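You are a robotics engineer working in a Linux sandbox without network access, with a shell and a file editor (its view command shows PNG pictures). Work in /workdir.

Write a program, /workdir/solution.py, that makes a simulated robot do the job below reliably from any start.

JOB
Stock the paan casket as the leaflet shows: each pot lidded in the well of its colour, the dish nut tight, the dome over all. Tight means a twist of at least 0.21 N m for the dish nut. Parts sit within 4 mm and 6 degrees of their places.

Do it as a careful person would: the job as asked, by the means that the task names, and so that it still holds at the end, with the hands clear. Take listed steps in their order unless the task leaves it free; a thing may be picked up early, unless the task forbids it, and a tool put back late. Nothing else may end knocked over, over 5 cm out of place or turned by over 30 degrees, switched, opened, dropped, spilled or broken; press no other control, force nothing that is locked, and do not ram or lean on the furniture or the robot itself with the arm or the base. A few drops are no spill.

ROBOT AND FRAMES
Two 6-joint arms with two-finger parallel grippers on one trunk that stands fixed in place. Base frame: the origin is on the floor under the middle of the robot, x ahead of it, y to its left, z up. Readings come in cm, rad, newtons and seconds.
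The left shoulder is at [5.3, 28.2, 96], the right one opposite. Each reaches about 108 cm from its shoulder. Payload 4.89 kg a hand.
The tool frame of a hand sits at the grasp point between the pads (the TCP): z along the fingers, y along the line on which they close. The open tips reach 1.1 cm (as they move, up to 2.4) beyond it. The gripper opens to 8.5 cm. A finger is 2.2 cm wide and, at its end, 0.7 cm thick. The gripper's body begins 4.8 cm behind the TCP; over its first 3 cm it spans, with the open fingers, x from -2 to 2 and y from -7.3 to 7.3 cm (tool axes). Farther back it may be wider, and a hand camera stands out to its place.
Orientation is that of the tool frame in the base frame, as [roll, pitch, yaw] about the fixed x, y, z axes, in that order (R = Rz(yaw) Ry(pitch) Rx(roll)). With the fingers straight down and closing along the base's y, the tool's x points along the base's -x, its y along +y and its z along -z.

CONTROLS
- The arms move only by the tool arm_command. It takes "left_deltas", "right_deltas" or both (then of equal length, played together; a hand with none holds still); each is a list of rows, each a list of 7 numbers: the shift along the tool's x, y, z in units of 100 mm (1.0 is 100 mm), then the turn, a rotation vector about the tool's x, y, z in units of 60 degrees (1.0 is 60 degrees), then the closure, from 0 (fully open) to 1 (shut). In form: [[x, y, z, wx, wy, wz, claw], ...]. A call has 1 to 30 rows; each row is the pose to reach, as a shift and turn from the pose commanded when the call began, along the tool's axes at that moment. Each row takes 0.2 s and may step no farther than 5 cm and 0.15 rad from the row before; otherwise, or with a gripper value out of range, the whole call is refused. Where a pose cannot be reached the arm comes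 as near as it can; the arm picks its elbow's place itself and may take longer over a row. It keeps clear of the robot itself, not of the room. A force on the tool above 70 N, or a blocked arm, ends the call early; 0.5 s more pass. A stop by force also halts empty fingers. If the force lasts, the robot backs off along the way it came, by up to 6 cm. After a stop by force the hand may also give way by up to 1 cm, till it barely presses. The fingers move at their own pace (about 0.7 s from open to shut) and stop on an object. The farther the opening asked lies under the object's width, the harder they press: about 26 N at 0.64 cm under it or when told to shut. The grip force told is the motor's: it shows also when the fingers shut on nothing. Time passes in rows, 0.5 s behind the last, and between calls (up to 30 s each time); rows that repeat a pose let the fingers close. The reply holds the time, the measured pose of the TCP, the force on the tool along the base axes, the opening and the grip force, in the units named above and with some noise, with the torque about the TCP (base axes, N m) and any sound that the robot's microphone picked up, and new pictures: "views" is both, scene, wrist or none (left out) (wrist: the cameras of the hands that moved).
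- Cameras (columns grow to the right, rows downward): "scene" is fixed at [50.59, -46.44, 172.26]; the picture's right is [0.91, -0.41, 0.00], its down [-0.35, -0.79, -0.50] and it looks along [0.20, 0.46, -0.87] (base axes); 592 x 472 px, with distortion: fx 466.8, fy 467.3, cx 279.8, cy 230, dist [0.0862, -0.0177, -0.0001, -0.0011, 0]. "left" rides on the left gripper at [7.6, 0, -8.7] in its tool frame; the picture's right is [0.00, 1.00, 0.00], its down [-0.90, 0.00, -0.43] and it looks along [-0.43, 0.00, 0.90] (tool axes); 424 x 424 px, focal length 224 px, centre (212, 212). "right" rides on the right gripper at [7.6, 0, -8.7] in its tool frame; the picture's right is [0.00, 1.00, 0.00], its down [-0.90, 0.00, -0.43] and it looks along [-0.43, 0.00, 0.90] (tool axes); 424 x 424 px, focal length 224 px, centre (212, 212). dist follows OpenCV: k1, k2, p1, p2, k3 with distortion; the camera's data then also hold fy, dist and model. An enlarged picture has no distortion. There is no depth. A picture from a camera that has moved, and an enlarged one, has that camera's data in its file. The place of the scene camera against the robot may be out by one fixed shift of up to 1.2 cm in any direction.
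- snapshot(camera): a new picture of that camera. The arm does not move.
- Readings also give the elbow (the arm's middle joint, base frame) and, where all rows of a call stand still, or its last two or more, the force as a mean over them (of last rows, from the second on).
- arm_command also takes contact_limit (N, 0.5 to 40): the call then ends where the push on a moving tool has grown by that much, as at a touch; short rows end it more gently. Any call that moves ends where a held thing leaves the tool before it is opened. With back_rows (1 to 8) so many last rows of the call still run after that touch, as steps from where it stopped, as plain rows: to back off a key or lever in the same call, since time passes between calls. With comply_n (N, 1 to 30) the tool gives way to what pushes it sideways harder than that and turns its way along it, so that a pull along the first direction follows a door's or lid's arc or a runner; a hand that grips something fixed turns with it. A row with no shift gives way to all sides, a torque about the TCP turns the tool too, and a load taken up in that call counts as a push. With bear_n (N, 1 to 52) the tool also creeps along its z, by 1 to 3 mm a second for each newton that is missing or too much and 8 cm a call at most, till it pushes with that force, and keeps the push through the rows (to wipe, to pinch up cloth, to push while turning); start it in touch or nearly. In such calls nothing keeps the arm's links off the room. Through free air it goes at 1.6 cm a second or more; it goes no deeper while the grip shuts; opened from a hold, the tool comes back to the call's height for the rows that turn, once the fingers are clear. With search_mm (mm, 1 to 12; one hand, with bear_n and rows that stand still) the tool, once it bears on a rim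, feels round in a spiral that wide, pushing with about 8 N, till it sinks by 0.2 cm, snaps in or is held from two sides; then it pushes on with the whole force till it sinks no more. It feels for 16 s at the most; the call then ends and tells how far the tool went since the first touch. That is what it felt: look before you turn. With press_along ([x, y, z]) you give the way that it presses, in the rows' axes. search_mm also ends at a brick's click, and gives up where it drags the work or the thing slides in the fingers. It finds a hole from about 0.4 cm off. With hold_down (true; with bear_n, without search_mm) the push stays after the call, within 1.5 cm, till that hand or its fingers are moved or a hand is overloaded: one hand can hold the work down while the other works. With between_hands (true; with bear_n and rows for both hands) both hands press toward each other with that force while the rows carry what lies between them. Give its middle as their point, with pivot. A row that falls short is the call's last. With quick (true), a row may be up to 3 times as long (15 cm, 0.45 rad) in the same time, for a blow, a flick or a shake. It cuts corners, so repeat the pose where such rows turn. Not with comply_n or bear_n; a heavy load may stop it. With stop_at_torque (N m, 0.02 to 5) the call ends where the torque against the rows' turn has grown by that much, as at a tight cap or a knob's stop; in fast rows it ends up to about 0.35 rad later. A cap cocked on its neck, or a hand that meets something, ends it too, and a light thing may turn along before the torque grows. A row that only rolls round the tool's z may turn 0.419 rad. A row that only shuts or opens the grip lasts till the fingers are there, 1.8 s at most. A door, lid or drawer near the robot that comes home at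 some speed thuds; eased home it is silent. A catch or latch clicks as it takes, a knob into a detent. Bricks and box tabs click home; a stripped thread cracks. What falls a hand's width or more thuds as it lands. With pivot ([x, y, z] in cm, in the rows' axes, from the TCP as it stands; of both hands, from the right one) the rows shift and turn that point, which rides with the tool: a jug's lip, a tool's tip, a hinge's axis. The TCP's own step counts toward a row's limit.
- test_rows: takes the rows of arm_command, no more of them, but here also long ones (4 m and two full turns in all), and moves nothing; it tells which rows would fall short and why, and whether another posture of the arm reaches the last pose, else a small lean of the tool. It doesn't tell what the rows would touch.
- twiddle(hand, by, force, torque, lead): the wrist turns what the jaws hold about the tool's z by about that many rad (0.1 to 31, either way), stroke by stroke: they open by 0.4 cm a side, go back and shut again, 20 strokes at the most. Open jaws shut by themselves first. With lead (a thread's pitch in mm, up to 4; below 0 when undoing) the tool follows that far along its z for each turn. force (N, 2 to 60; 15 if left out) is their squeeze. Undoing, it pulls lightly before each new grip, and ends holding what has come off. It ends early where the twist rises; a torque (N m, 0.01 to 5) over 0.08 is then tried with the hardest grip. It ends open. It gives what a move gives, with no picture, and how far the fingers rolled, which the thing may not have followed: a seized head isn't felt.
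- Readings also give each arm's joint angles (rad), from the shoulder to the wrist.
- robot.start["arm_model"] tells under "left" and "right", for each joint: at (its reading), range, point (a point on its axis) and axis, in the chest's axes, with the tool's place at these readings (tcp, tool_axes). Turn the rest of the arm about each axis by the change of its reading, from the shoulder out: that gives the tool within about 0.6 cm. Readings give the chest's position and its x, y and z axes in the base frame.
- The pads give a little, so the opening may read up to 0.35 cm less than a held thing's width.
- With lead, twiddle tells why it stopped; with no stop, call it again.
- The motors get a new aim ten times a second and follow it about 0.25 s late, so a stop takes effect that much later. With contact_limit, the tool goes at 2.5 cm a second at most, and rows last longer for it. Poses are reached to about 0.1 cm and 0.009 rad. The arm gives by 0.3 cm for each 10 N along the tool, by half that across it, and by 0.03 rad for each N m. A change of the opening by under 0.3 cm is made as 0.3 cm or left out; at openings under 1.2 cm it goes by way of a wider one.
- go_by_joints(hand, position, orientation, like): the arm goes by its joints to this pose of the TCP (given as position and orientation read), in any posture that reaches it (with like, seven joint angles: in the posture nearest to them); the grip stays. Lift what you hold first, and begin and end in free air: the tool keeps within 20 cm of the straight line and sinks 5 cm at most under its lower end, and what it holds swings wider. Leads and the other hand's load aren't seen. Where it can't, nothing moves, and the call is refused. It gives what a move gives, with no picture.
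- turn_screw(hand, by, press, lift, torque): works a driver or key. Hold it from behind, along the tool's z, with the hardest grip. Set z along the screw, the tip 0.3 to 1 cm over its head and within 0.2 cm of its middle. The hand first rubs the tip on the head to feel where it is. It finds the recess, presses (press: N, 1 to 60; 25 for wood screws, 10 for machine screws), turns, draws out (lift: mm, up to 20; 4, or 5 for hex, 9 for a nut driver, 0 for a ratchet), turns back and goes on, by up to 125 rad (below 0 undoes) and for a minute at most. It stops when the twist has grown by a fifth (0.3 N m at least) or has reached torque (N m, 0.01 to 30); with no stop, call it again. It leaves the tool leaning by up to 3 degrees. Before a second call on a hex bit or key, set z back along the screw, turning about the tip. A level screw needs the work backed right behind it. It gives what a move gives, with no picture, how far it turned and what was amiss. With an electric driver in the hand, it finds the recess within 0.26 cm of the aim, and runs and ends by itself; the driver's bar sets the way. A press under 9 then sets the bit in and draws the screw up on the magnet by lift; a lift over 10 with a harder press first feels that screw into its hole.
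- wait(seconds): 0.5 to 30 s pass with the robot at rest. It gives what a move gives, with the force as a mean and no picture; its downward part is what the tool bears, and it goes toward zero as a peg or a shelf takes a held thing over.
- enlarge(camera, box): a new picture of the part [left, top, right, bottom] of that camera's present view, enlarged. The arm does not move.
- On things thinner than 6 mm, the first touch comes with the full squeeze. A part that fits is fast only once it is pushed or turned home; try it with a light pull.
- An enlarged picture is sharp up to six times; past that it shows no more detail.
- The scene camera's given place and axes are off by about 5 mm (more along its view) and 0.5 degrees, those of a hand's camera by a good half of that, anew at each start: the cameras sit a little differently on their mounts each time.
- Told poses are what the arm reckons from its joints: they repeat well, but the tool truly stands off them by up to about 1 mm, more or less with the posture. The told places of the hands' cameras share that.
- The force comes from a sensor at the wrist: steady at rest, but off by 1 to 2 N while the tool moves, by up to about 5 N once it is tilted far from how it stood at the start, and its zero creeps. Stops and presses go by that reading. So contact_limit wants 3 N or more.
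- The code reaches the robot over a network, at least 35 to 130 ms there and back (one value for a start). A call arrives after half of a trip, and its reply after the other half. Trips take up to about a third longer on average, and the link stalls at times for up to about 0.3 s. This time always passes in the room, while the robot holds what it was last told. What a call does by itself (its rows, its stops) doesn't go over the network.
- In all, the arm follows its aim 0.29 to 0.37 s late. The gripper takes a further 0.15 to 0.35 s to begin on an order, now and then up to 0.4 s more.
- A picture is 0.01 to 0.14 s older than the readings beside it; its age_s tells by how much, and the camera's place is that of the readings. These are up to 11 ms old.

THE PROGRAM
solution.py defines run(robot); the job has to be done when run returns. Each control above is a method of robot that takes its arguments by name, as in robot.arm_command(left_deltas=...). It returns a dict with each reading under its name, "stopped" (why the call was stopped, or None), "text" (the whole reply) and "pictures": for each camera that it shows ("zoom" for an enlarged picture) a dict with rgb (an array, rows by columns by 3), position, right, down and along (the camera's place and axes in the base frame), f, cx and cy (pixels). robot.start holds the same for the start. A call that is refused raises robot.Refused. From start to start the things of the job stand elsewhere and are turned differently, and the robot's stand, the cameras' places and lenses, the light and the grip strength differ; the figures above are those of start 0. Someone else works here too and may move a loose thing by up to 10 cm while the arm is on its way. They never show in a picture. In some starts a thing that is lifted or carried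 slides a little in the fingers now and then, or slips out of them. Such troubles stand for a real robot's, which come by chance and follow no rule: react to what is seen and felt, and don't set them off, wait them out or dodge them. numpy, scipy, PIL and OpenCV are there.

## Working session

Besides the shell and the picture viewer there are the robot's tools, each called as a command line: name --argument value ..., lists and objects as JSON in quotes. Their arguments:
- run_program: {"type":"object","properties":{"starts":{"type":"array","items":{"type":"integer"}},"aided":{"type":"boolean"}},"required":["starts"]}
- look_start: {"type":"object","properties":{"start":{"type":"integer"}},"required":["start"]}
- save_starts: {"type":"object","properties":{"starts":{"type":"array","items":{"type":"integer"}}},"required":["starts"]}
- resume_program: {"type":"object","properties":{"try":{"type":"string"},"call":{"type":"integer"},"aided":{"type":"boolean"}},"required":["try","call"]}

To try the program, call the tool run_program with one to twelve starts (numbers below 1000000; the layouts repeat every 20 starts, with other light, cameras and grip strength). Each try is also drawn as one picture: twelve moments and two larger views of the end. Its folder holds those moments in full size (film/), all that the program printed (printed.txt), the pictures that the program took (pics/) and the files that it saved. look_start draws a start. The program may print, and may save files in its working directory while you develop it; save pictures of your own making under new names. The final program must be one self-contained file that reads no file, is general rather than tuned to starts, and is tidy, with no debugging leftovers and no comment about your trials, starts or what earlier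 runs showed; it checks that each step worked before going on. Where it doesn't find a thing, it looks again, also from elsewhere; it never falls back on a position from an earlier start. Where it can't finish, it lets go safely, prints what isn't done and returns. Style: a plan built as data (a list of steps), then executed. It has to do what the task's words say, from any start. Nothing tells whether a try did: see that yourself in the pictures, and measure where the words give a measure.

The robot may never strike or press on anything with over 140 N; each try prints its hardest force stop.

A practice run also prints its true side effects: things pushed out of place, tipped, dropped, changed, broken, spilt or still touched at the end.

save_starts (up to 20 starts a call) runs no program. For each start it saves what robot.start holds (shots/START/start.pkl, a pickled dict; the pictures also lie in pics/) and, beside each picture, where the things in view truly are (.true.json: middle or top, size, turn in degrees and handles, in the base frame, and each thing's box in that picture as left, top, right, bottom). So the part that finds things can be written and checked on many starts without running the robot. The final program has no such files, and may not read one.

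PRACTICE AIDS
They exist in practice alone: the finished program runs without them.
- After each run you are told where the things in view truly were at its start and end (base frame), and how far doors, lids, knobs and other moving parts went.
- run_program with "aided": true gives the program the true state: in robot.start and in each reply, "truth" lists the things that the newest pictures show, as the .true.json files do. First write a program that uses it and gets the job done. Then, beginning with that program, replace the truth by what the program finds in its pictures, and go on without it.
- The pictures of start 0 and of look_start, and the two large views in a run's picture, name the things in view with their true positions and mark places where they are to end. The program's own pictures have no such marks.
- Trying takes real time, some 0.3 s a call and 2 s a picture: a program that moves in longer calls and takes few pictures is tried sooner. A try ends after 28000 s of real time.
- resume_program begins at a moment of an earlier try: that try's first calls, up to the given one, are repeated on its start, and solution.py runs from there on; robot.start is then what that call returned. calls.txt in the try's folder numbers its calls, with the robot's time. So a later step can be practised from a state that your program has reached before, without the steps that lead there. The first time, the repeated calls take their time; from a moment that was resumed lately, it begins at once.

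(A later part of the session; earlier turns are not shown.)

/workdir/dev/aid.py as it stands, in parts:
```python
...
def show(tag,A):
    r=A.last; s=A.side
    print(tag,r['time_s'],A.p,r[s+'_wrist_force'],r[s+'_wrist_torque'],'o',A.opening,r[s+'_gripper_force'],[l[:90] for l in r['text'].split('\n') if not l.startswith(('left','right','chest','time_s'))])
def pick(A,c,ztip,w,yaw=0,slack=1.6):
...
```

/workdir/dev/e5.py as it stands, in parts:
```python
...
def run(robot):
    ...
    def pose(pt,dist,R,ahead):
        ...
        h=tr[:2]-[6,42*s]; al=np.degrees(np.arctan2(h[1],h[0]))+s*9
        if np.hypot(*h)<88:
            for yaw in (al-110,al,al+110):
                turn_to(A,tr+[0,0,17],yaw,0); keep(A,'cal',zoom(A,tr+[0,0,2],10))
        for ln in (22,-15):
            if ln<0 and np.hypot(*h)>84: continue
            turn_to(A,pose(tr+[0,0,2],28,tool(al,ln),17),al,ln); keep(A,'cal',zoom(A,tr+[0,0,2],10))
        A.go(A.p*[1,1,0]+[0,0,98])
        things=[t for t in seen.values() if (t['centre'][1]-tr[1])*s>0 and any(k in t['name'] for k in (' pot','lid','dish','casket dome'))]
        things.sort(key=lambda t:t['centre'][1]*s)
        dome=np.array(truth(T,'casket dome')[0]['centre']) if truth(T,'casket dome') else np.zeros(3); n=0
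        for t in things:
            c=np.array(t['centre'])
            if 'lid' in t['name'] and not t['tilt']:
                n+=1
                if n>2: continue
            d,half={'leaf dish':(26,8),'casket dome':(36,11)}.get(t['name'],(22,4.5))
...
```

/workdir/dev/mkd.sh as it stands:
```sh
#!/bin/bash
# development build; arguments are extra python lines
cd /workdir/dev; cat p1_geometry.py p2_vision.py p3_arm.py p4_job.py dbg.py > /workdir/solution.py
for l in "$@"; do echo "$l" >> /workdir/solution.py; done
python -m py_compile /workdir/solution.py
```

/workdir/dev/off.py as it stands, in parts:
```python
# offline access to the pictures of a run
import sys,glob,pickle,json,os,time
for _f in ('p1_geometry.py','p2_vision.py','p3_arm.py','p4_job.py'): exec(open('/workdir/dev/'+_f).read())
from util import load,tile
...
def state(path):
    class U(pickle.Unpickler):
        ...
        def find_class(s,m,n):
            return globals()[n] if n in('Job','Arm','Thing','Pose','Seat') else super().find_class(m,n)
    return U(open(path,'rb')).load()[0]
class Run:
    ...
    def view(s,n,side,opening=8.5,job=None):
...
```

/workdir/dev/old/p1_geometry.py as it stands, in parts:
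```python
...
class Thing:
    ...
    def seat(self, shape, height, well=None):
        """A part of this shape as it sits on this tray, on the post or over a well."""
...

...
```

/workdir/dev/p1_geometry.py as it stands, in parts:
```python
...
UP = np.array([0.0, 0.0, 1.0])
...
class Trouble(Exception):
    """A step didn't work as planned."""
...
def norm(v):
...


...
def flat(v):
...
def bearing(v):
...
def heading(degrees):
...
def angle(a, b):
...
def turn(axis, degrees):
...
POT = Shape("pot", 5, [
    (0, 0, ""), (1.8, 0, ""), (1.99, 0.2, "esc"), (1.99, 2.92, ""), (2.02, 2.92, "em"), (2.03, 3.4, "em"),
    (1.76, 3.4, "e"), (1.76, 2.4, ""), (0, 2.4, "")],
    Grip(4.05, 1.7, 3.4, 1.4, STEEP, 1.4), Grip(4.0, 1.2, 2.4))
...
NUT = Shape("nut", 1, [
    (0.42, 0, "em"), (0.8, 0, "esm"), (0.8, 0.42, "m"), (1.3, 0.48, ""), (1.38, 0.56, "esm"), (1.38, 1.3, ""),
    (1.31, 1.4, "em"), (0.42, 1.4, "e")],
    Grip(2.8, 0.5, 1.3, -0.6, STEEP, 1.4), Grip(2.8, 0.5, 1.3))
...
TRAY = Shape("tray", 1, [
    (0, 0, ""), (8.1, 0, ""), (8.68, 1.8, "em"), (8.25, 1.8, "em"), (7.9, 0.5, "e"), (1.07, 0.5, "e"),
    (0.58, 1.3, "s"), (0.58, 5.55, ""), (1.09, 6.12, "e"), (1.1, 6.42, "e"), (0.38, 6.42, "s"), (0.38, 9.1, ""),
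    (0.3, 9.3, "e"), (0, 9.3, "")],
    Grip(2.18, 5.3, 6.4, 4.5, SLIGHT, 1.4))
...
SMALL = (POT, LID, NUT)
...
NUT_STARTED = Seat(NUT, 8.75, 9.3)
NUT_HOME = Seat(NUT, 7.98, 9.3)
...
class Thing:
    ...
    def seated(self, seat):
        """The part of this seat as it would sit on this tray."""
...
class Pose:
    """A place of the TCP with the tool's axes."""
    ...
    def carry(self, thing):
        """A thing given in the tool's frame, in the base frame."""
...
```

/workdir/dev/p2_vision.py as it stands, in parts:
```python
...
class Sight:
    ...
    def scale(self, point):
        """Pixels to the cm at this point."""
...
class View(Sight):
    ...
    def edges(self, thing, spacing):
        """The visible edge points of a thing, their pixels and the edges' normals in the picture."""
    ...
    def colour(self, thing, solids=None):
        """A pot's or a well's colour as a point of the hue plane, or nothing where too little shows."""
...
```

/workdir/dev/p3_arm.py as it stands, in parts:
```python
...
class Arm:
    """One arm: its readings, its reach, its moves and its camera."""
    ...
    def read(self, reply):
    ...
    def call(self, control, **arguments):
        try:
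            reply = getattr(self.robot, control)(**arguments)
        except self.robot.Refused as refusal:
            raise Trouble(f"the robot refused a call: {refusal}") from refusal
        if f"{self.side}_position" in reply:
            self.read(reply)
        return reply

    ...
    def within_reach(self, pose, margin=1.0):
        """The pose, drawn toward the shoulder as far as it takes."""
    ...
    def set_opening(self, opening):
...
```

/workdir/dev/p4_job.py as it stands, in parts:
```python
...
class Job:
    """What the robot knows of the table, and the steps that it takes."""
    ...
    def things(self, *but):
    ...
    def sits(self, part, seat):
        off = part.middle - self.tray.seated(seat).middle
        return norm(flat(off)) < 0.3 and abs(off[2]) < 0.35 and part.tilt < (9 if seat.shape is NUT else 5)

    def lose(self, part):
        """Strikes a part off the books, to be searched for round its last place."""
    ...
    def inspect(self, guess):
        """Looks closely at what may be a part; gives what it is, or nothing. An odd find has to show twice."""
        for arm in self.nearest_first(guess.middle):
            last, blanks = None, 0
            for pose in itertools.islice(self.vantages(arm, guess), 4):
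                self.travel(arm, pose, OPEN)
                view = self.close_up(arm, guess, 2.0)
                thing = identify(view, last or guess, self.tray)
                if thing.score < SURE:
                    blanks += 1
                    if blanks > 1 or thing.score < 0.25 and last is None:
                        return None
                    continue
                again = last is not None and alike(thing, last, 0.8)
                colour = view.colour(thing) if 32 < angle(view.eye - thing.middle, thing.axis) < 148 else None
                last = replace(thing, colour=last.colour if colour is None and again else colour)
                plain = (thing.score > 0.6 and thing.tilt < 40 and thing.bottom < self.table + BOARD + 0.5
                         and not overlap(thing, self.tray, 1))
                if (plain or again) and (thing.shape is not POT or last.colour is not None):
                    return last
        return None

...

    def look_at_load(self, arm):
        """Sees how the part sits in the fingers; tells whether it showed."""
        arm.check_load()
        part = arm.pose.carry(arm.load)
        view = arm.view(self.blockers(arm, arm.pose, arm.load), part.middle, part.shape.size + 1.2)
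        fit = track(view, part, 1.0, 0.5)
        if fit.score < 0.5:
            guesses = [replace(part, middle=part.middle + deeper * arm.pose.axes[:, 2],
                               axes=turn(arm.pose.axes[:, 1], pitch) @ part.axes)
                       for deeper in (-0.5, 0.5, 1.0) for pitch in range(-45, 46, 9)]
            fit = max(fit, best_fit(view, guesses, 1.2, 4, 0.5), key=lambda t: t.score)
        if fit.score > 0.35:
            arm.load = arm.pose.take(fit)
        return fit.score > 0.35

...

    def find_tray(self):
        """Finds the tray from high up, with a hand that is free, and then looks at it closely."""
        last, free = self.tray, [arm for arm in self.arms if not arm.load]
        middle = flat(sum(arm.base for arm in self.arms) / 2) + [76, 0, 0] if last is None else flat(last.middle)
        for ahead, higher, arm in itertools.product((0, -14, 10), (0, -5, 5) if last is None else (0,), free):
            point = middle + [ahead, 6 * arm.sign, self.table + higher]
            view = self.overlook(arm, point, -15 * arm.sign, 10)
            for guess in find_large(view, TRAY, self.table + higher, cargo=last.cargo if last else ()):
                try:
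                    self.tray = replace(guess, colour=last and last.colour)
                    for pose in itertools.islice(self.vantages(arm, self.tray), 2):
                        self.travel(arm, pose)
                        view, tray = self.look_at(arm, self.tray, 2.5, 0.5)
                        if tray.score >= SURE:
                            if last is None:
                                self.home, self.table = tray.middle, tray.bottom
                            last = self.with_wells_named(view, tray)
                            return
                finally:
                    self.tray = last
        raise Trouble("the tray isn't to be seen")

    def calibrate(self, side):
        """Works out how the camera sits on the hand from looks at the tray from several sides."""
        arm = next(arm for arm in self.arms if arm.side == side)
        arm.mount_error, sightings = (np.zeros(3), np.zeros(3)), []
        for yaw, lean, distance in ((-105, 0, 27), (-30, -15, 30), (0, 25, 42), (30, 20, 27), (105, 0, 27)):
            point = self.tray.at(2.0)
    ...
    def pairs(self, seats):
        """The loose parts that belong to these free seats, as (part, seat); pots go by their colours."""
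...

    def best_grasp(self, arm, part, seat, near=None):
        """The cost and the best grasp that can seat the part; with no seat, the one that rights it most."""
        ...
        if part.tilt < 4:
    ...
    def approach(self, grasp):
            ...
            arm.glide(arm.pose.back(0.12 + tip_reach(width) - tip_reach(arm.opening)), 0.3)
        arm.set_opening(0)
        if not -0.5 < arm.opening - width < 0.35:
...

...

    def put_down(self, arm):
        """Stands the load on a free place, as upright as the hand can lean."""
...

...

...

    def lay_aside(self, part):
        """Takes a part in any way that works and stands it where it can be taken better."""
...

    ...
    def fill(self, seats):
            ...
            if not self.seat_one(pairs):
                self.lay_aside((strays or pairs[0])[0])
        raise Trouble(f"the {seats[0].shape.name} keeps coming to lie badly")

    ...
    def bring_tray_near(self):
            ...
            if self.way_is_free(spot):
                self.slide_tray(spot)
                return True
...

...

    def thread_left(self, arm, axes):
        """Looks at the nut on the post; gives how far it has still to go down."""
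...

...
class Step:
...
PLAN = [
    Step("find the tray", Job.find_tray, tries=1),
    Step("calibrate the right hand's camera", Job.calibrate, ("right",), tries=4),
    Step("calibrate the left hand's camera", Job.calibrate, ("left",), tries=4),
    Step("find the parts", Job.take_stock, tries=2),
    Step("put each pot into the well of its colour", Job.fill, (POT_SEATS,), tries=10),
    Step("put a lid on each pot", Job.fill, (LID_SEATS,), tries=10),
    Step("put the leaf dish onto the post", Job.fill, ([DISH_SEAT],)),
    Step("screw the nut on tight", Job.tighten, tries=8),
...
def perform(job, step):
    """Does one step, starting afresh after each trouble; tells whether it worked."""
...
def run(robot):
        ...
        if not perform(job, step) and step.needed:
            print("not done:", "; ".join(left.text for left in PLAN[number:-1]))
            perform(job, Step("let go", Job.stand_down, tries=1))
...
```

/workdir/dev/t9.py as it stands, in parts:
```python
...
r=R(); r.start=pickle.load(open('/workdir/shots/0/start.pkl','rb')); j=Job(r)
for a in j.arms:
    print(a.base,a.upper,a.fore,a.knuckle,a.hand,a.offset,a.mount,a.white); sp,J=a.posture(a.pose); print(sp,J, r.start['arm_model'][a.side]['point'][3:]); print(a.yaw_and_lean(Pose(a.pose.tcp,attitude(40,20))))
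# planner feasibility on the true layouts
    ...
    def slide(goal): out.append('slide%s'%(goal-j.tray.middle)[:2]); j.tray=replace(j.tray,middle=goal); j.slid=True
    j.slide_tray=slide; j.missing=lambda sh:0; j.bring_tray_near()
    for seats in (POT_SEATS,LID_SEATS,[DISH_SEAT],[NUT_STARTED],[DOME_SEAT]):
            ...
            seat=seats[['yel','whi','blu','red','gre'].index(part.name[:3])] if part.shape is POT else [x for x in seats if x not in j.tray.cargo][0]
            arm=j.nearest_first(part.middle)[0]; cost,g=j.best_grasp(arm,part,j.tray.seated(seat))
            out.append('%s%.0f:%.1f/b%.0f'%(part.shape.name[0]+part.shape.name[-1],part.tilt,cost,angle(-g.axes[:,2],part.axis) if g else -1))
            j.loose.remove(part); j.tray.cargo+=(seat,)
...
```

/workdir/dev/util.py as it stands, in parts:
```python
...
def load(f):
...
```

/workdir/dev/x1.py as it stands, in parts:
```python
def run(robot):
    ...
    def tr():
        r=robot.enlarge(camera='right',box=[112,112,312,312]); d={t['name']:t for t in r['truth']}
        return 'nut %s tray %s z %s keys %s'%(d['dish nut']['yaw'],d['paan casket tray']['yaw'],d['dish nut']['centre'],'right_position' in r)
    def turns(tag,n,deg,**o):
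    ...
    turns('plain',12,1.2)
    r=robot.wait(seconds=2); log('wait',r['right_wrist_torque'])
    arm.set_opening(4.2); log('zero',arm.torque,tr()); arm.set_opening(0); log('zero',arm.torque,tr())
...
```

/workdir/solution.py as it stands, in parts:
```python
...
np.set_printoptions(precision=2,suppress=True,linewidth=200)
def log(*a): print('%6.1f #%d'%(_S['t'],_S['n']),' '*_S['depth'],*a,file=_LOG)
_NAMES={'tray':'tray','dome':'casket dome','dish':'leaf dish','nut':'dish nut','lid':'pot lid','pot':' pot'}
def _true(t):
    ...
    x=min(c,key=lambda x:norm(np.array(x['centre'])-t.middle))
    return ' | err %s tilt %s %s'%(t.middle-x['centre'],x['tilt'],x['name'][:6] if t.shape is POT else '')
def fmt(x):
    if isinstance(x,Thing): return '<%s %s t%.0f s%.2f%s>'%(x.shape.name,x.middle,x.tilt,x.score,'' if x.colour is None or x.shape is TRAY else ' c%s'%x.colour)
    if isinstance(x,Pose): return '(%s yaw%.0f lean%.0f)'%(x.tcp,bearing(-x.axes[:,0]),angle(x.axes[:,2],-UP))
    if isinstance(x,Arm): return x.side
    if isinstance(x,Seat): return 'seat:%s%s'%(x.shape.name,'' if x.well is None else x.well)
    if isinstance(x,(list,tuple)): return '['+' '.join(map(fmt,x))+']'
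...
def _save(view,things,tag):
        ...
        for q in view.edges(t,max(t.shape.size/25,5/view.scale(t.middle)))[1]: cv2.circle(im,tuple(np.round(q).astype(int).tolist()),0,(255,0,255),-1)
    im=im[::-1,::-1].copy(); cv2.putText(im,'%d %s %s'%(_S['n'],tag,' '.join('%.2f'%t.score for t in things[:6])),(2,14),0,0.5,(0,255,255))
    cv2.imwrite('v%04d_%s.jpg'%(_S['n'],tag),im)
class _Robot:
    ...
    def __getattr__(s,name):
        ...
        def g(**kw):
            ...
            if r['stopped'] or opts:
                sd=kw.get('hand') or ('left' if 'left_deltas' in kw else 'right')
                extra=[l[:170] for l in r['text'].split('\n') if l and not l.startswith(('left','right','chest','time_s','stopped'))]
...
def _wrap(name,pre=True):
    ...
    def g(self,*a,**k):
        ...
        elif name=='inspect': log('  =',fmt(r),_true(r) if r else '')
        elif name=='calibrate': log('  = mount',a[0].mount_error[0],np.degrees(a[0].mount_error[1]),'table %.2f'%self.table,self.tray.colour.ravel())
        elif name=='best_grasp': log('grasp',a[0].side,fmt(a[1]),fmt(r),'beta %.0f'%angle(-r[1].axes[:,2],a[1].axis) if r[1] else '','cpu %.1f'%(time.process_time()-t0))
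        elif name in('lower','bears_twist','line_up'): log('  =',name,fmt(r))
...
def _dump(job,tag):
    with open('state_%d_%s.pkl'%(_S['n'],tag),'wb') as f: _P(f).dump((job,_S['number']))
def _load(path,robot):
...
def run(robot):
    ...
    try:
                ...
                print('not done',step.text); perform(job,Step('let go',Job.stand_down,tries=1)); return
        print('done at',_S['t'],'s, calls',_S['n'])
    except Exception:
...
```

```bash
cd /workdir/dev && python - <<'EOF'
s=open('p4_job.py').read()
s=s.replace("self.lay_aside((strays or pairs[0])[0])","self.lay_aside(strays[0] if strays else pairs[0][0])")
s=s.replace('''        off = part.middle - self.tray.seated(seat).middle
        return norm(flat(off)) < 0.3 and abs(off[2]) < 0.35 and part.tilt < (9 if seat.shape is NUT else 5)
''','''        off = part.middle - self.tray.seated(seat).middle
        thread, tilt = (NUT_STARTED.height - NUT_HOME.height, 9) if seat is NUT_STARTED else (0, 5)
        return norm(flat(off)) < 0.3 and -0.35 - thread < off[2] < 0.35 and part.tilt < tilt
''')
s=s.replace("if seat is NUT_STARTED else (0, 5)","if seat.shape is NUT else (0, 5)")
open('p4_job.py','w').write(s)
EOF
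cat > dbg.py <<'EOF'


# ================================================================ development harness
import pickle, time, os, traceback
_LOG=open('log.txt','w',buffering=1); _S=dict(t=0.,n=0,truth=[],pic=0,step='',depth=0,job=None,drops=0)
np.set_printoptions(precision=2,suppress=True,linewidth=200)
def log(*a): print('%6.1f #%d'%(_S['t'],_S['n']),' '*_S['depth'],*a,file=_LOG)
_NAMES={'tray':'tray','dome':'casket dome','dish':'leaf dish','nut':'dish nut','lid':'pot lid','pot':' pot'}
def _true(t):
    c=[x for x in _S['truth'] if x['name'].endswith(_NAMES[t.shape.name])]
    if not c: return ''
    x=min(c,key=lambda x:norm(np.array(x['centre'])-t.middle))
    return ' | err %s tilt %s %s'%(t.middle-x['centre'],x['tilt'],x['name'][:6] if t.shape is POT else 'yaw %s'%x['yaw'] if t.shape is TRAY else '')
def fmt(x):
    if isinstance(x,Thing): return '<%s %s t%.0f s%.2f%s>'%(x.shape.name,x.middle,x.tilt,x.score,'' if x.colour is None or x.shape is TRAY else ' c%s'%x.colour)
    if isinstance(x,Pose): return '(%s yaw%.0f lean%.0f)'%(x.tcp,bearing(-x.axes[:,0]),angle(x.axes[:,2],-UP))
    if isinstance(x,Grasp): return '{%s %s w%.1f lean%d bite%.1f}'%(x.arm.side,fmt(x.pose),x.grip.width,x.lean,x.bite)
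    if isinstance(x,Arm): return x.side
    if isinstance(x,Seat): return 'seat:%s%s'%(x.shape.name,'' if x.well is None else x.well)
    if isinstance(x,(list,tuple)): return '['+' '.join(map(fmt,x))+']'
    if isinstance(x,(View,Room)): return '.'
    if isinstance(x,float): return '%.2f'%x
    return str(x)
def _save(view,things,tag):
    im=np.clip(view.rgb[:,:,::-1],0,255).astype(np.uint8).copy()
    for t in things:
        for q in view.edges(t,max(t.shape.size/25,5/view.scale(t.middle)))[1]: cv2.circle(im,tuple(np.round(q).astype(int).tolist()),0,(255,0,255),-1)
    im=im[::-1,::-1].copy(); cv2.putText(im,'%d %s %s'%(_S['n'],tag,' '.join('%.2f'%t.score for t in things[:6])),(2,14),0,0.5,(0,255,255))
    cv2.imwrite('v%04d_%s.jpg'%(_S['n'],tag),im)
class _Robot:
    def __init__(s,r): s.r=r; s.start=r.start; s.Refused=r.Refused
    def __getattr__(s,name):
        f=getattr(s.r,name)
        def g(**kw):
            r=f(**kw); _S['n']+=1; _S['t']=r.get('time_s',_S['t'])
            if r.get('pictures') and 'truth' in r: _S['truth']=r['truth']
            opts={k:v for k,v in kw.items() if not k.endswith('deltas') and k not in('camera','box')}
            if r['stopped'] or opts:
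                sd=kw.get('hand') or ('left' if 'left_deltas' in kw else 'right')
                extra=[l[:170] for l in r['text'].split('\n') if l and not l.startswith(('left','right','chest','time_s','stopped'))]
                log('  .',name,fmt(list(opts.items())),r[sd+'_position'],'F',r[sd+'_wrist_force'],'T',r[sd+'_wrist_torque'],'o',r[sd+'_opening'],(r['stopped'] or '')[:110],extra or '')
            elif 'text' in r and any(w in r['text'] for w in('thud','click','crack','sound')): log('  SOUND',[l for l in r['text'].split('\n') if any(w in l for w in('thud','click','crack','sound'))])
            return r
        return g
def _wrap(name,pre=True):
    f=getattr(Job,name)
    def g(self,*a,**k):
        if pre: log('>',name,*map(fmt,a))
        _S['depth']+=1; t0=time.process_time()
        try: r=f(self,*a,**k)
        finally: _S['depth']-=1
        if name=='look_at':
            _save(r[0],[r[1]],r[1].shape.name); log('look',a[0].side,fmt(r[1]),'moved',r[1].middle-a[1].middle,_true(r[1]))
        elif name=='look_at_load':
            t=a[0].pose.carry(a[0].load); _save(_S['view'],[t],'load'); log('load',fmt(t),'in hand',a[0].load.middle,a[0].load.axis,'o',a[0].opening,_true(t))
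        elif name in('scan','comb'): _save(_S['view'],r,name); [log('  cand',fmt(t),_true(t)) for t in r]; log('  cpu %.1f'%(time.process_time()-t0))
        elif name=='inspect': log('  =',fmt(r),_true(r) if r else '')
        elif name=='calibrate': m=[x for x in self.arms if x.side==a[0]][0].mount_error; log('  = mount',m[0],np.degrees(m[1]),'table %.2f'%self.table,self.tray.colour.ravel())
        elif name=='best_grasp': log('grasp',a[0].side,fmt(a[1]),fmt(r),'cpu %.1f'%(time.process_time()-t0))
        elif name in('line_up','thread_left'): log('  =',name,fmt(r))
        elif name=='lower': log('  = lower %.2f'%(a[0].pose.tcp[2]-a[1].tcp[2]))
        return r
    setattr(Job,name,g)
for _n in('find_tray','calibrate','scan','comb','inspect','pick','place','confirm','slide_tray','put_down','lay_aside','recover'): _wrap(_n)
for _n in('look_at','look_at_load','best_grasp','lower','line_up','thread_left'): _wrap(_n,False)
_identify=identify
def identify(view,guess,tray):
    r=_identify(view,guess,tray); _save(view,[r],'id'); log('identify',fmt(r),_true(r)); return r
_view=Arm.view
def _v(self,*a,**k): _S['view']=_view(self,*a,**k); return _S['view']
Arm.view=_v
_set=Arm.set_opening
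def _so(self,o): _set(self,o); log('  opening %.2f ->'%o,self.opening)
Arm.set_opening=_so
class _P(pickle.Pickler):
    def persistent_id(s,o):
        if isinstance(o,Shape): return o.name
        if isinstance(o,_Robot): return 'robot'
        if isinstance(o,type) and o.__name__ in('Job','Arm','Thing','Pose','Seat','Grip'): return o.__name__
def _dump(job,tag):
    with open('state_%d_%s.pkl'%(_S['n'],tag),'wb') as f: _P(f).dump((job,_S['number']))
def _load(path,robot):
    class U(pickle.Unpickler):
        def persistent_load(s,i): return robot if i=='robot' else globals()[i] if i[0].isupper() else globals()[i.upper()]
    return U(open(path,'rb')).load()
_stock=Job.take_stock
def _ts(self):
    _dump(self,'s%d'%_S['number'])
    return _stock(self)
Job.take_stock=_ts
def _ti(self,text): Exception.__init__(self,text); log('TROUBLE',text)
Trouble.__init__=_ti
# drops made on purpose, to practise the recovery
_travel=Job.travel
def _tr(self,arm,goal,opening=None):
    rng=_S['rng']; D=globals().get('DROPS',{})
    if arm.load and arm.load is not _S.get('decided') and norm(flat(goal.tcp-arm.pose.tcp))>8 and D.get(arm.load.shape.name,0)>_S.setdefault('d'+arm.load.shape.name,0) and rng.random()<(0.5 if arm.load.shape.count>1 else 1):
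        _S['d'+arm.load.shape.name]+=1
        t=rng.uniform(0.1,0.8) if rng.random()<0.4 else rng.uniform(0.8,1.0)
        tcp=arm.pose.tcp+t*(goal.tcp-arm.pose.tcp)+[*rng.normal(0,1,2),0]; tcp[2]=max(tcp[2],goal.tcp[2])
        lean=rng.uniform(0,35 if arm.load.shape in SMALL else 10)
        _travel(self,arm,arm.within_reach(Pose(tcp,turn(heading(rng.uniform(0,360)),lean)@goal.axes)))
        log('DROP ON PURPOSE',fmt(arm.pose.carry(arm.load)),'tray',self.tray.middle); print('drop',arm.load.shape.name,_S['n'])
        arm.set_opening(arm.opening+0.8); arm.set_opening(0)
        raise Trouble('dropped on purpose')
    return _travel(self,arm,goal,opening)
Job.travel=_tr
def run(robot):
    robot=_Robot(robot); first=0
    _S['rng']=np.random.default_rng(int(robot.start['pictures']['scene']['rgb'].sum())+globals().get('SEED',0))
    if 'RESUME' in globals():
        job,first=_load(RESUME,robot); _S['n']=int(RESUME.split('_')[-2])
    else: job=Job(robot)
    try:
        for number,step in list(enumerate(PLAN))[first:globals().get('UNTIL',99)]:
            _S['number']=number; log('STEP',step.text); _dump(job,'s%d'%number)
            if not perform(job,step) and step.needed:
                print('not done',step.text); perform(job,Step('let go',Job.stand_down,tries=1)); return
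        print('done at',_S['t'],'s, calls',_S['n'],'cpu %.0f'%time.process_time())
    except Exception:
        log(traceback.format_exc()); print(traceback.format_exc()[-500:])
EOF
sed -i "s/if n in('Job','Arm','Thing','Pose','Seat')/if n in('Job','Arm','Thing','Pose','Seat','Grip')/" off.py
python - <<'EOF'
s=open('/workdir/dev/t9.py').read()
s=s.replace("cost,g=j.best_grasp(arm,part,j.tray.seated(seat))","cost,g=j.best_grasp(arm,part,seat)").replace("angle(-g.axes[:,2],part.axis) if g else -1","g.lean if g else -1").replace("j.missing=lambda sh:0","j.missing=lambda sh,*m:0")
s=s.replace("for a in j.arms:\n    print(a.base","for a in []:\n    print(a.base")
open('/workdir/dev/t9.py','w').write(s)
EOF
export OMP_NUM_THREADS=1 OPENBLAS_NUM_THREADS=1; nproc; for g in "0 1 2 3 4" "5 6 7 8 9" "10 11 12 13 14" "15 16 17 18 19"; do python t9.py $g > /tmp/t9_${g// /_}.txt 2>&1 & done; wait; cat /tmp/t9_*.txt
```

```text
1
0 slide[-7.5 -2. ] pt0:0.6/b0 pt0:0.8/b0 pt0:1.2/b10 pt0:1.3/b10 pt0:1.6/b0 ld0:1.0/b0 ld22:1.8/b0 ld0:1.1/b0 ld25:2.0/b0 ld0:1.0/b0 dh9:1.5/b10 nt0:0.8/b0 slide[4.12 1.1 ] de0:0.5/b0 5s
1 slide[-7.  0.] pt0:1.2/b10 pt19:1.1/b0 pt21:1.4/b0 pt0:0.9/b0 pt25:2.4/b-20 ld28:1.6/b0 ld32:2.1/b0 ld0:1.0/b0 ld0:1.1/b0 ld0:1.1/b0 dh0:1.4/b0 nt90:6.6/b60 slide[3.5 0. ] de4:0.6/b0 6s
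2 pt0:1.2/b10 pt0:1.4/b10 pt0:0.7/b0 pt23:1.9/b30 pt0:1.6/b0 ld25:1.6/b0 ld0:1.1/b0 ld0:1.1/b0 ld0:1.0/b0 ld25:1.5/b0 dh0:1.4/b0 nt0:0.8/b0 de6:0.8/b0 6s
3 slide[-14.  -1.] pt26:1.7/b0 pt25:1.7/b10 pt0:1.4/b10 pt0:0.9/b0 pt0:1.2/b0 ld25:1.5/b0 ld0:1.1/b0 ld0:1.1/b0 ld0:1.2/b0 ld19:2.0/b20 dh0:1.5/b0 nt0:0.8/b0 slide[10.51  0.75] de0:0.6/b0 6s
4 pt0:1.2/b10 pt0:0.7/b0 pt0:0.6/b0 pt0:1.0/b0 pt28:2.5/b-20 ld0:1.7/b10 ld0:1.2/b0 ld0:1.2/b0 ld21:1.9/b0 ld0:2.1/b10 dh0:1.4/b0 nt0:0.7/b0 de0:1.0/b10 5s
10 pt0:0.8/b0 pt0:0.6/b0 pt0:0.7/b0 pt17:1.4/b0 pt0:1.4/b0 ld0:1.0/b0 ld0:1.0/b0 ld0:1.0/b0 ld0:1.1/b0 ld22:1.5/b0 dh0:1.3/b0 nt0:0.7/b0 de5:0.8/b0 5s
11 pt21:1.0/b0 pt18:1.1/b0 pt19:1.4/b0 pt0:0.6/b0 pt25:2.1/b10 ld0:1.7/b10 ld26:2.1/b10 ld0:1.1/b0 ld0:1.0/b0 ld0:1.1/b0 dh0:1.3/b0 nt0:0.7/b0 de0:0.8/b0 6s
12 pt0:0.7/b0 pt0:0.7/b0 pt0:0.8/b0 pt0:0.8/b0 pt21:1.7/b0 ld27:1.6/b0 ld29:2.0/b0 ld0:1.3/b0 ld33:2.2/b-10 ld0:1.0/b0 dh0:1.3/b0 nt47:3.0/b45 de0:0.5/b0 5s
13 pt0:0.7/b0 pt19:1.5/b0 pt0:0.7/b0 pt0:0.6/b0 pt0:1.5/b0 ld0:1.0/b0 ld28:1.9/b0 ld25:1.6/b0 ld0:1.0/b0 ld0:1.0/b0 dh0:1.3/b0 nt56:3.2/b45 de0:0.4/b0 6s
14 pt0:0.7/b0 pt0:0.5/b0 pt26:1.3/b0 pt0:0.7/b0 pt19:1.7/b0 ld0:1.0/b0 ld0:1.0/b0 ld0:1.0/b0 ld0:1.1/b0 ld0:1.0/b0 dh0:1.3/b0 nt52:3.4/b45 de6:0.8/b0 5s
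15 pt0:0.7/b0 pt0:0.6/b0 pt0:0.8/b0 pt0:0.6/b0 pt0:1.3/b0 ld0:1.1/b0 ld0:1.7/b10 ld0:1.9/b10 ld0:1.1/b0 ld20:1.8/b20 dh9:1.5/b10 nt0:0.7/b0 de0:1.0/b10 5s
16 pt0:0.6/b0 pt0:0.7/b0 pt0:0.7/b0 pt0:0.6/b0 pt0:1.4/b0 ld21:1.7/b0 ld0:1.0/b0 ld22:1.8/b10 ld0:1.0/b0 ld0:1.0/b0 dh0:1.3/b0 nt11:2.2/b10 de0:0.4/b0 5s
17 pt0:1.1/b10 pt0:0.8/b0 pt0:0.6/b0 pt0:0.8/b0 pt18:1.9/b0 ld24:1.5/b0 ld0:1.0/b0 ld0:1.0/b0 ld0:1.0/b0 ld0:1.1/b0 dh9:1.5/b10 nt0:0.7/b0 de0:0.4/b0 5s
18 slide[-5.5  0. ] pt0:0.7/b0 pt0:1.2/b10 pt20:1.7/b-10 pt0:0.9/b0 pt25:2.9/b20 ld0:1.0/b0 ld0:1.1/b0 ld0:1.7/b0 ld0:1.1/b0 ld0:1.0/b0 dh0:1.4/b0 nt0:0.8/b0 slide[2. 0.] de0:1.0/b10 6s
19 pt24:1.4/b0 pt0:0.7/b0 pt0:0.6/b0 pt0:0.7/b0 pt0:1.4/b0 ld0:1.0/b0 ld33:2.0/b0 ld32:2.2/b-20 ld0:1.0/b0 ld0:1.1/b0 dh8:1.5/b10 nt11:2.2/b10 de0:0.4/b0 5s
5 slide[-2.5  0. ] pt0:1.1/b0 pt0:0.6/b0 pt0:0.8/b0 pt0:0.9/b0 pt0:2.2/b20 ld0:2.2/b10 ld0:1.2/b0 ld0:1.1/b0 ld23:2.1/b10 ld0:2.3/b20 dh0:1.4/b0 nt0:0.8/b0 de0:1.2/b10 6s
6 pt0:0.7/b0 pt0:0.6/b0 pt0:0.8/b0 pt0:0.6/b0 pt0:1.2/b0 ld22:1.5/b0 ld0:1.7/b10 ld0:1.3/b0 ld0:1.1/b0 ld30:2.3/b30 dh0:1.3/b0 nt0:0.7/b0 de5:0.9/b0 5s
7 slide[-11.5   0. ] pt19:1.5/b-10 pt0:0.7/b0 pt25:2.2/b20 pt0:0.9/b0 pt0:2.2/b20 ld0:1.1/b0 ld33:2.1/b0 ld0:1.0/b0 ld0:1.3/b0 ld0:1.3/b0 dh0:1.4/b0 nt0:0.8/b0 slide[8. 0.] de6:1.5/b10 5s
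8 slide[-2.  1.] pt23:1.5/b0 pt0:0.7/b0 pt24:1.2/b0 pt0:0.6/b0 pt0:1.4/b0 ld0:2.0/b10 ld0:2.2/b20 ld0:1.8/b10 ld0:1.2/b0 ld0:1.1/b0 dh0:1.4/b0 nt0:0.7/b0 de5:1.4/b10 6s
9 slide[-6.  0.] pt0:0.9/b0 pt0:0.6/b0 pt0:0.8/b0 pt0:1.1/b0 pt26:2.3/b20 ld0:1.1/b0 ld27:1.9/b0 ld0:1.0/b0 ld0:1.2/b0 ld0:1.7/b10 dh0:1.4/b0 nt0:0.8/b0 slide[2.5 0. ] de5:1.1/b10 5s
```

```bash
cd /workdir/dev && ./mkd.sh
```

```text
(no output)
```

run_program --starts '[12,3,7,5,2,13]' --aided true

```text
start 12: the program ran to its end; ended at 1050 s after 412 calls; force stops 0; side effects: none; picture: runs/012_start12/film.png
truly, at the start (base frame, cm): paan casket tray middle [78.9, -1.2, 80.6], turned 175.0 degrees; white pot middle [73.5, -46.8, 78.5], turned -118.0 degrees; pot lid middle [55.2, 17.4, 77.8], turned 140.0 degrees; blue pot middle [57.4, -50.3, 78.5], turned 47.0 degrees; pot lid middle [64.7, 9.2, 77.8], turned 171.0 degrees; red pot middle [62.2, -22.7, 78.5], turned -23.0 degrees; pot lid middle [65.8, 16.1, 78.0], turned 170.0 degrees; green pot middle [76.3, -22.2, 78.5], turned -96.0 degrees; pot lid middle [55.3, 10.6, 77.8], turned -8.0 degrees; yellow pot middle [54.5, -35.7, 78.2], turned 106.0 degrees; pot lid middle [74.5, 19.5, 78.0], turned -90.0 degrees; leaf dish middle [70.8, -35.3, 77.6], turned -88.0 degrees; casket dome middle [60.3, 33.6, 83.8], turned -177.0 degrees; dish nut middle [70.3, -19.6, 77.1], turned 56.0 degrees; dome board middle [67.0, 25.0, 76.4], turned -90.0 degrees; pot board middle [66.5, -35.4, 76.4], turned -88.0 degrees
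truly, at the end (base frame, cm): paan casket tray middle [78.9, -1.2, 80.6], turned 175.0 degrees; pot lid middle [74.1, -2.4, 80.5], turned 127.0 degrees; pot lid middle [78.5, -6.1, 80.5], turned -150.0 degrees; pot lid middle [76.3, 2.9, 80.5], turned 168.0 degrees; green pot middle [76.4, 2.9, 78.2], turned -144.0 degrees; pot lid middle [83.5, -3.1, 80.5], turned 119.0 degrees; pot lid middle [82.1, 2.6, 80.5], turned -77.0 degrees; casket dome middle [78.8, -1.2, 83.5], turned 156.0 degrees; dish nut middle [78.9, -1.2, 84.7], turned -16.0 degrees; pot board middle [66.5, -35.4, 76.4], turned -88.0 degrees; dome board middle [67.0, 25.0, 76.4], turned -90.0 degrees
put a lid on each pot: the fingers didn't close on a part 1.34 cm wide
done at 1050.4 s, calls 412 cpu 114

start 3: the program ran to its end; ended at 1071 s after 417 calls; force stops 0; side effects: none; picture: runs/012_start3/film.png
truly, at the start (base frame, cm): paan casket tray middle [90.0, 12.3, 80.6], turned -179.0 degrees; white pot middle [92.3, -4.6, 78.3], turned -139.0 degrees; pot lid middle [70.1, 37.5, 77.8], turned 67.0 degrees; blue pot middle [75.3, -32.6, 78.3], turned 152.0 degrees; pot lid middle [73.0, 25.9, 78.0], turned 131.0 degrees; red pot middle [76.3, -12.4, 78.5], turned -93.0 degrees; pot lid middle [92.1, 31.5, 78.0], turned 7.0 degrees; green pot middle [84.6, -10.2, 78.5], turned -84.0 degrees; pot lid middle [82.7, 40.0, 78.0], turned 19.0 degrees; yellow pot middle [79.8, -18.0, 78.5], turned -160.0 degrees; pot lid middle [94.3, 45.4, 77.7], turned -29.0 degrees; leaf dish middle [90.2, -20.7, 77.6], turned -84.0 degrees; casket dome middle [78.6, 53.3, 83.8], turned -173.0 degrees; dish nut middle [86.9, -33.6, 77.5], turned 161.0 degrees; dome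 board middle [82.0, 40.0, 76.4], turned -90.0 degrees
truly, at the end (base frame, cm): paan casket tray middle [86.2, 11.5, 80.6], turned 178.0 degrees; white pot middle [86.0, 6.6, 78.2], turned -144.0 degrees; pot lid middle [81.5, 10.1, 80.5], turned 51.0 degrees; pot lid middle [83.5, 15.5, 80.5], turned 122.0 degrees; red pot middle [89.2, 15.4, 78.2], turned -63.0 degrees; pot lid middle [89.1, 15.3, 80.5], turned 14.0 degrees; green pot middle [83.5, 15.5, 78.2], turned 11.0 degrees; pot lid middle [90.8, 9.8, 80.5], turned 35.0 degrees; pot lid middle [85.9, 6.5, 80.5], turned -14.0 degrees; leaf dish middle [86.1, 11.4, 83.2], turned -46.0 degrees; casket dome middle [86.2, 11.4, 83.5], turned 156.0 degrees
put each pot into the well of its colour: the fingers didn't close on a part 4.05 cm wide
done at 1070.8 s, calls 417 cpu 100

start 7: the program ran to its end; ended at 1237 s after 462 calls; force stops 0; side effects: none; picture: runs/012_start7/film.png
truly, at the start (base frame, cm): paan casket tray middle [92.5, 3.8, 80.6], turned 4.0 degrees; white pot middle [69.8, -31.8, 78.2], turned -77.0 degrees; pot lid middle [76.5, 46.1, 78.0], turned -14.0 degrees; blue pot middle [92.9, -36.0, 78.5], turned -116.0 degrees; pot lid middle [71.5, 32.3, 77.8], turned -65.0 degrees; red pot middle [90.2, -9.2, 78.3], turned -105.0 degrees; pot lid middle [84.8, 24.2, 78.0], turned -164.0 degrees; green pot middle [77.0, -13.5, 78.5], turned 117.0 degrees; pot lid middle [93.3, 26.5, 78.0], turned 34.0 degrees; yellow pot middle [76.4, -30.5, 78.5], turned 87.0 degrees; pot lid middle [87.1, 36.8, 78.0], turned -136.0 degrees; leaf dish middle [86.3, -25.0, 77.6], turned -90.0 degrees; casket dome middle [89.2, 50.1, 83.8], turned 92.0 degrees;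 dish nut middle [83.7, -33.8, 77.5], turned 89.0 degrees; pot board middle [82.0, -25.0, 76.4], turned -90.0 degrees
truly, at the end (base frame, cm): paan casket tray middle [88.9, 3.7, 80.6], turned 77.0 degrees; white pot middle [84.0, 4.8, 78.2], turned -84.0 degrees; blue pot middle [86.3, -0.5, 78.2], turned -37.0 degrees; pot lid middle [92.2, 0.1, 80.5], turned 27.0 degrees; red pot middle [92.1, 0.1, 78.2], turned -47.0 degrees; pot lid middle [88.4, 8.7, 80.5], turned -111.0 degrees; green pot middle [93.3, 5.7, 78.2], turned 143.0 degrees; pot lid middle [93.3, 5.8, 80.5], turned 88.0 degrees; yellow pot middle [88.4, 8.6, 78.2], turned -160.0 degrees; pot lid middle [86.3, -0.5, 80.5], turned -129.0 degrees; leaf dish middle [88.8, 3.7, 83.2], turned 1.0 degrees; casket dome middle [88.9, 3.8, 83.5], turned 36.0 degrees; dish nut middle [88.9, 3.8, 84.7], turned 167.0 degrees
done at 1237.0 s, calls 462 cpu 94

start 5: the program ran to its end; ended at 13464 s after 2214 calls; force stops 0; side effects: none; picture: runs/012_start5/film.png
truly, at the start (base frame, cm): paan casket tray middle [87.4, -3.6, 80.6], turned 3.0 degrees; white pot middle [76.5, -24.4, 78.5], turned -161.0 degrees; pot lid middle [71.0, 21.5, 78.0], turned -94.0 degrees; blue pot middle [68.5, -25.8, 78.5], turned 53.0 degrees; pot lid middle [73.5, 14.8, 78.0], turned -94.0 degrees; red pot middle [84.7, -20.1, 78.5], turned 55.0 degrees; pot lid middle [88.6, 31.6, 78.0], turned 9.0 degrees; green pot middle [85.4, -47.1, 78.5], turned 33.0 degrees; pot lid middle [66.0, 11.5, 77.7], turned -1.0 degrees; yellow pot middle [72.1, -36.5, 78.5], turned 147.0 degrees; pot lid middle [79.0, 13.2, 78.0], turned 83.0 degrees; leaf dish middle [87.5, -33.1, 77.6], turned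 89.0 degrees; casket dome middle [73.3, 35.6, 83.8], turned 148.0 degrees; dish nut middle [76.5, -44.3, 77.5], turned -162.0 degrees; dome board middle [78.8, 26.5, 76.4], turned -94.0 degrees; pot board middle [78.6, -34.5, 76.4], turned -93.0 degrees
truly, at the end (base frame, cm): paan casket tray middle [82.3, -2.3, 80.6], turned 3.0 degrees; white pot middle [76.5, -24.4, 78.5], turned -161.0 degrees; pot lid middle [71.0, 21.5, 78.0], turned -94.0 degrees; blue pot middle [77.5, -1.1, 78.2], turned -131.0 degrees; pot lid middle [73.5, 14.8, 78.0], turned -94.0 degrees; red pot middle [79.6, -6.5, 78.2], turned 121.0 degrees; pot lid middle [88.6, 31.6, 78.0], turned 9.0 degrees; green pot middle [89.1, -30.7, 79.1], turned -119.0 degrees; pot lid middle [66.0, 11.5, 77.7], turned -1.0 degrees; yellow pot middle [72.1, -36.5, 78.5], turned 147.0 degrees; pot lid middle [79.0, 13.2, 78.0], turned 83.0 degrees; leaf dish middle [87.5, -33.1, 77.6], turned 88.0 degrees; casket dome middle [73.3, 35.6, 83.8], turned 148.0 degrees; dish nut middle [76.5, -44.3, 77.5], turned -162.0 degrees
put each pot into the well of its colour: the right arm fell short of its goal (stopped in row 14 (right hand): the held thing left the tool; the commanded pose is now the measured one)
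put each pot into the well of its colour: the fingers met something on their way
put each pot into the well of its colour: the right arm fell short of its goal (stopped in row 10 (right hand): the held thing left the tool; the commanded pose is now the measured one)
put each pot into the well of its colour: not found: pot
put each pot into the well of its colour: not found: pot
put each pot into the well of its colour: not found: pot
put each pot into the well of its colour: not found: pot
put each pot into the well of its colour: not found: pot
put each pot into the well of its colour: not found: pot
put each pot into the well of its colour: not found: pot
not done put each pot into the well of its colour

start 2: the program ran to its end; ended at 1090 s after 455 calls; force stops 0; side effects: none; picture: runs/012_start2/film.png
truly, at the start (base frame, cm): paan casket tray middle [79.3, 6.3, 80.6], turned -87.0 degrees; white pot middle [66.8, -11.3, 78.5], turned 135.0 degrees; pot lid middle [68.8, 19.4, 77.7], turned 172.0 degrees; blue pot middle [70.7, -35.2, 78.5], turned 146.0 degrees; pot lid middle [88.1, 35.5, 78.0], turned -156.0 degrees; red pot middle [74.5, -9.1, 78.5], turned 12.0 degrees; pot lid middle [80.4, 28.6, 78.0], turned -88.0 degrees; green pot middle [88.6, -11.9, 78.2], turned 33.0 degrees; pot lid middle [87.5, 21.3, 78.0], turned 4.0 degrees; yellow pot middle [67.1, -18.9, 78.5], turned 36.0 degrees; pot lid middle [68.5, 29.0, 77.8], turned 78.0 degrees; leaf dish middle [83.7, -28.0, 77.6], turned -93.0 degrees; casket dome middle [76.8, 50.9, 83.8], turned -72.0 degrees; dish nut middle [85.5, -37.9, 77.5], turned -64.0 degrees; pot board middle [76.0, -23.8, 76.4], turned -93.0 degrees; dome board middle [80.2,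 35.1, 76.4], turned -88.0 degrees
truly, at the end (base frame, cm): paan casket tray middle [79.2, 6.3, 80.6], turned -87.0 degrees; pot lid middle [75.3, 3.2, 80.5], turned 125.0 degrees; pot lid middle [84.1, 6.6, 80.5], turned -171.0 degrees; red pot middle [75.1, 8.9, 78.2], turned -21.0 degrees; pot lid middle [80.5, 11.0, 80.5], turned -58.0 degrees; green pot middle [75.3, 3.1, 78.2], turned 58.0 degrees; pot lid middle [75.0, 9.0, 80.5], turned -9.0 degrees; pot lid middle [81.0, 1.7, 80.5], turned 57.0 degrees; casket dome middle [79.3, 6.3, 83.5], turned -105.0 degrees
put a lid on each pot: the lid doesn't go into its place
put a lid on each pot: the lift was stopped (stopped in row 7 (left hand): the held thing left the tool; the commanded pose is now the measured one)
done at 1090.1 s, calls 455 cpu 114

start 13: the program ran to its end; ended at 1307 s after 467 calls; force stops 0; side effects: none; picture: runs/012_start13/film.png
truly, at the start (base frame, cm): paan casket tray middle [75.3, 5.2, 80.6], turned -97.0 degrees; white pot middle [63.1, -36.5, 78.5], turned -80.0 degrees; pot lid middle [69.7, 22.6, 78.0], turned -173.0 degrees; blue pot middle [55.1, -39.5, 78.2], turned -29.0 degrees; pot lid middle [76.6, 21.0, 77.8], turned 110.0 degrees; red pot middle [63.0, -13.4, 78.5], turned 148.0 degrees; pot lid middle [55.3, 32.4, 77.7], turned -168.0 degrees; green pot middle [69.6, -12.2, 78.5], turned -106.0 degrees; pot lid middle [56.4, 22.0, 78.0], turned -74.0 degrees; yellow pot middle [60.8, -30.3, 78.5], turned -155.0 degrees; pot lid middle [73.2, 31.5, 78.0], turned -84.0 degrees; leaf dish middle [71.0, -23.4, 77.6], turned -89.0 degrees; casket dome middle [65.3, 50.1, 83.8], turned -156.0 degrees; dish nut middle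 [78.5, -35.0, 77.2], turned 108.0 degrees; dome board middle [67.2, 36.7, 76.4], turned -90.0 degrees; pot board middle [66.7, -23.4, 76.4], turned -89.0 degrees
truly, at the end (base frame, cm): paan casket tray middle [75.2, 5.3, 80.6], turned -106.0 degrees; pot lid middle [78.0, 9.4, 80.5], turned -156.0 degrees; pot lid middle [75.4, 0.3, 80.5], turned 127.0 degrees; pot lid middle [70.6, 3.5, 80.5], turned 165.0 degrees; green pot middle [70.6, 3.5, 78.2], turned -100.0 degrees; pot lid middle [72.1, 9.1, 80.5], turned -85.0 degrees; pot lid middle [80.0, 3.9, 80.5], turned -117.0 degrees; casket dome middle [75.2, 5.3, 83.5], turned 166.0 degrees; dome board middle [67.2, 36.6, 76.4], turned -90.0 degrees; pot board middle [66.7, -23.4, 76.4], turned -89.0 degrees
put a lid on each pot: the lift was stopped (stopped in row 13 (left hand): the held thing left the tool; the commanded pose is now the measured one)
put a lid on each pot: the left arm fell short of its goal (stopped in row 23 (left hand): the held thing left the tool; the commanded pose is now the measured one)
put a lid on each pot: the lift was stopped (stopped in row 12 (left hand): the held thing left the tool; the commanded pose is now the measured one)
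done at 1306.6 s, calls 467 cpu 227
```

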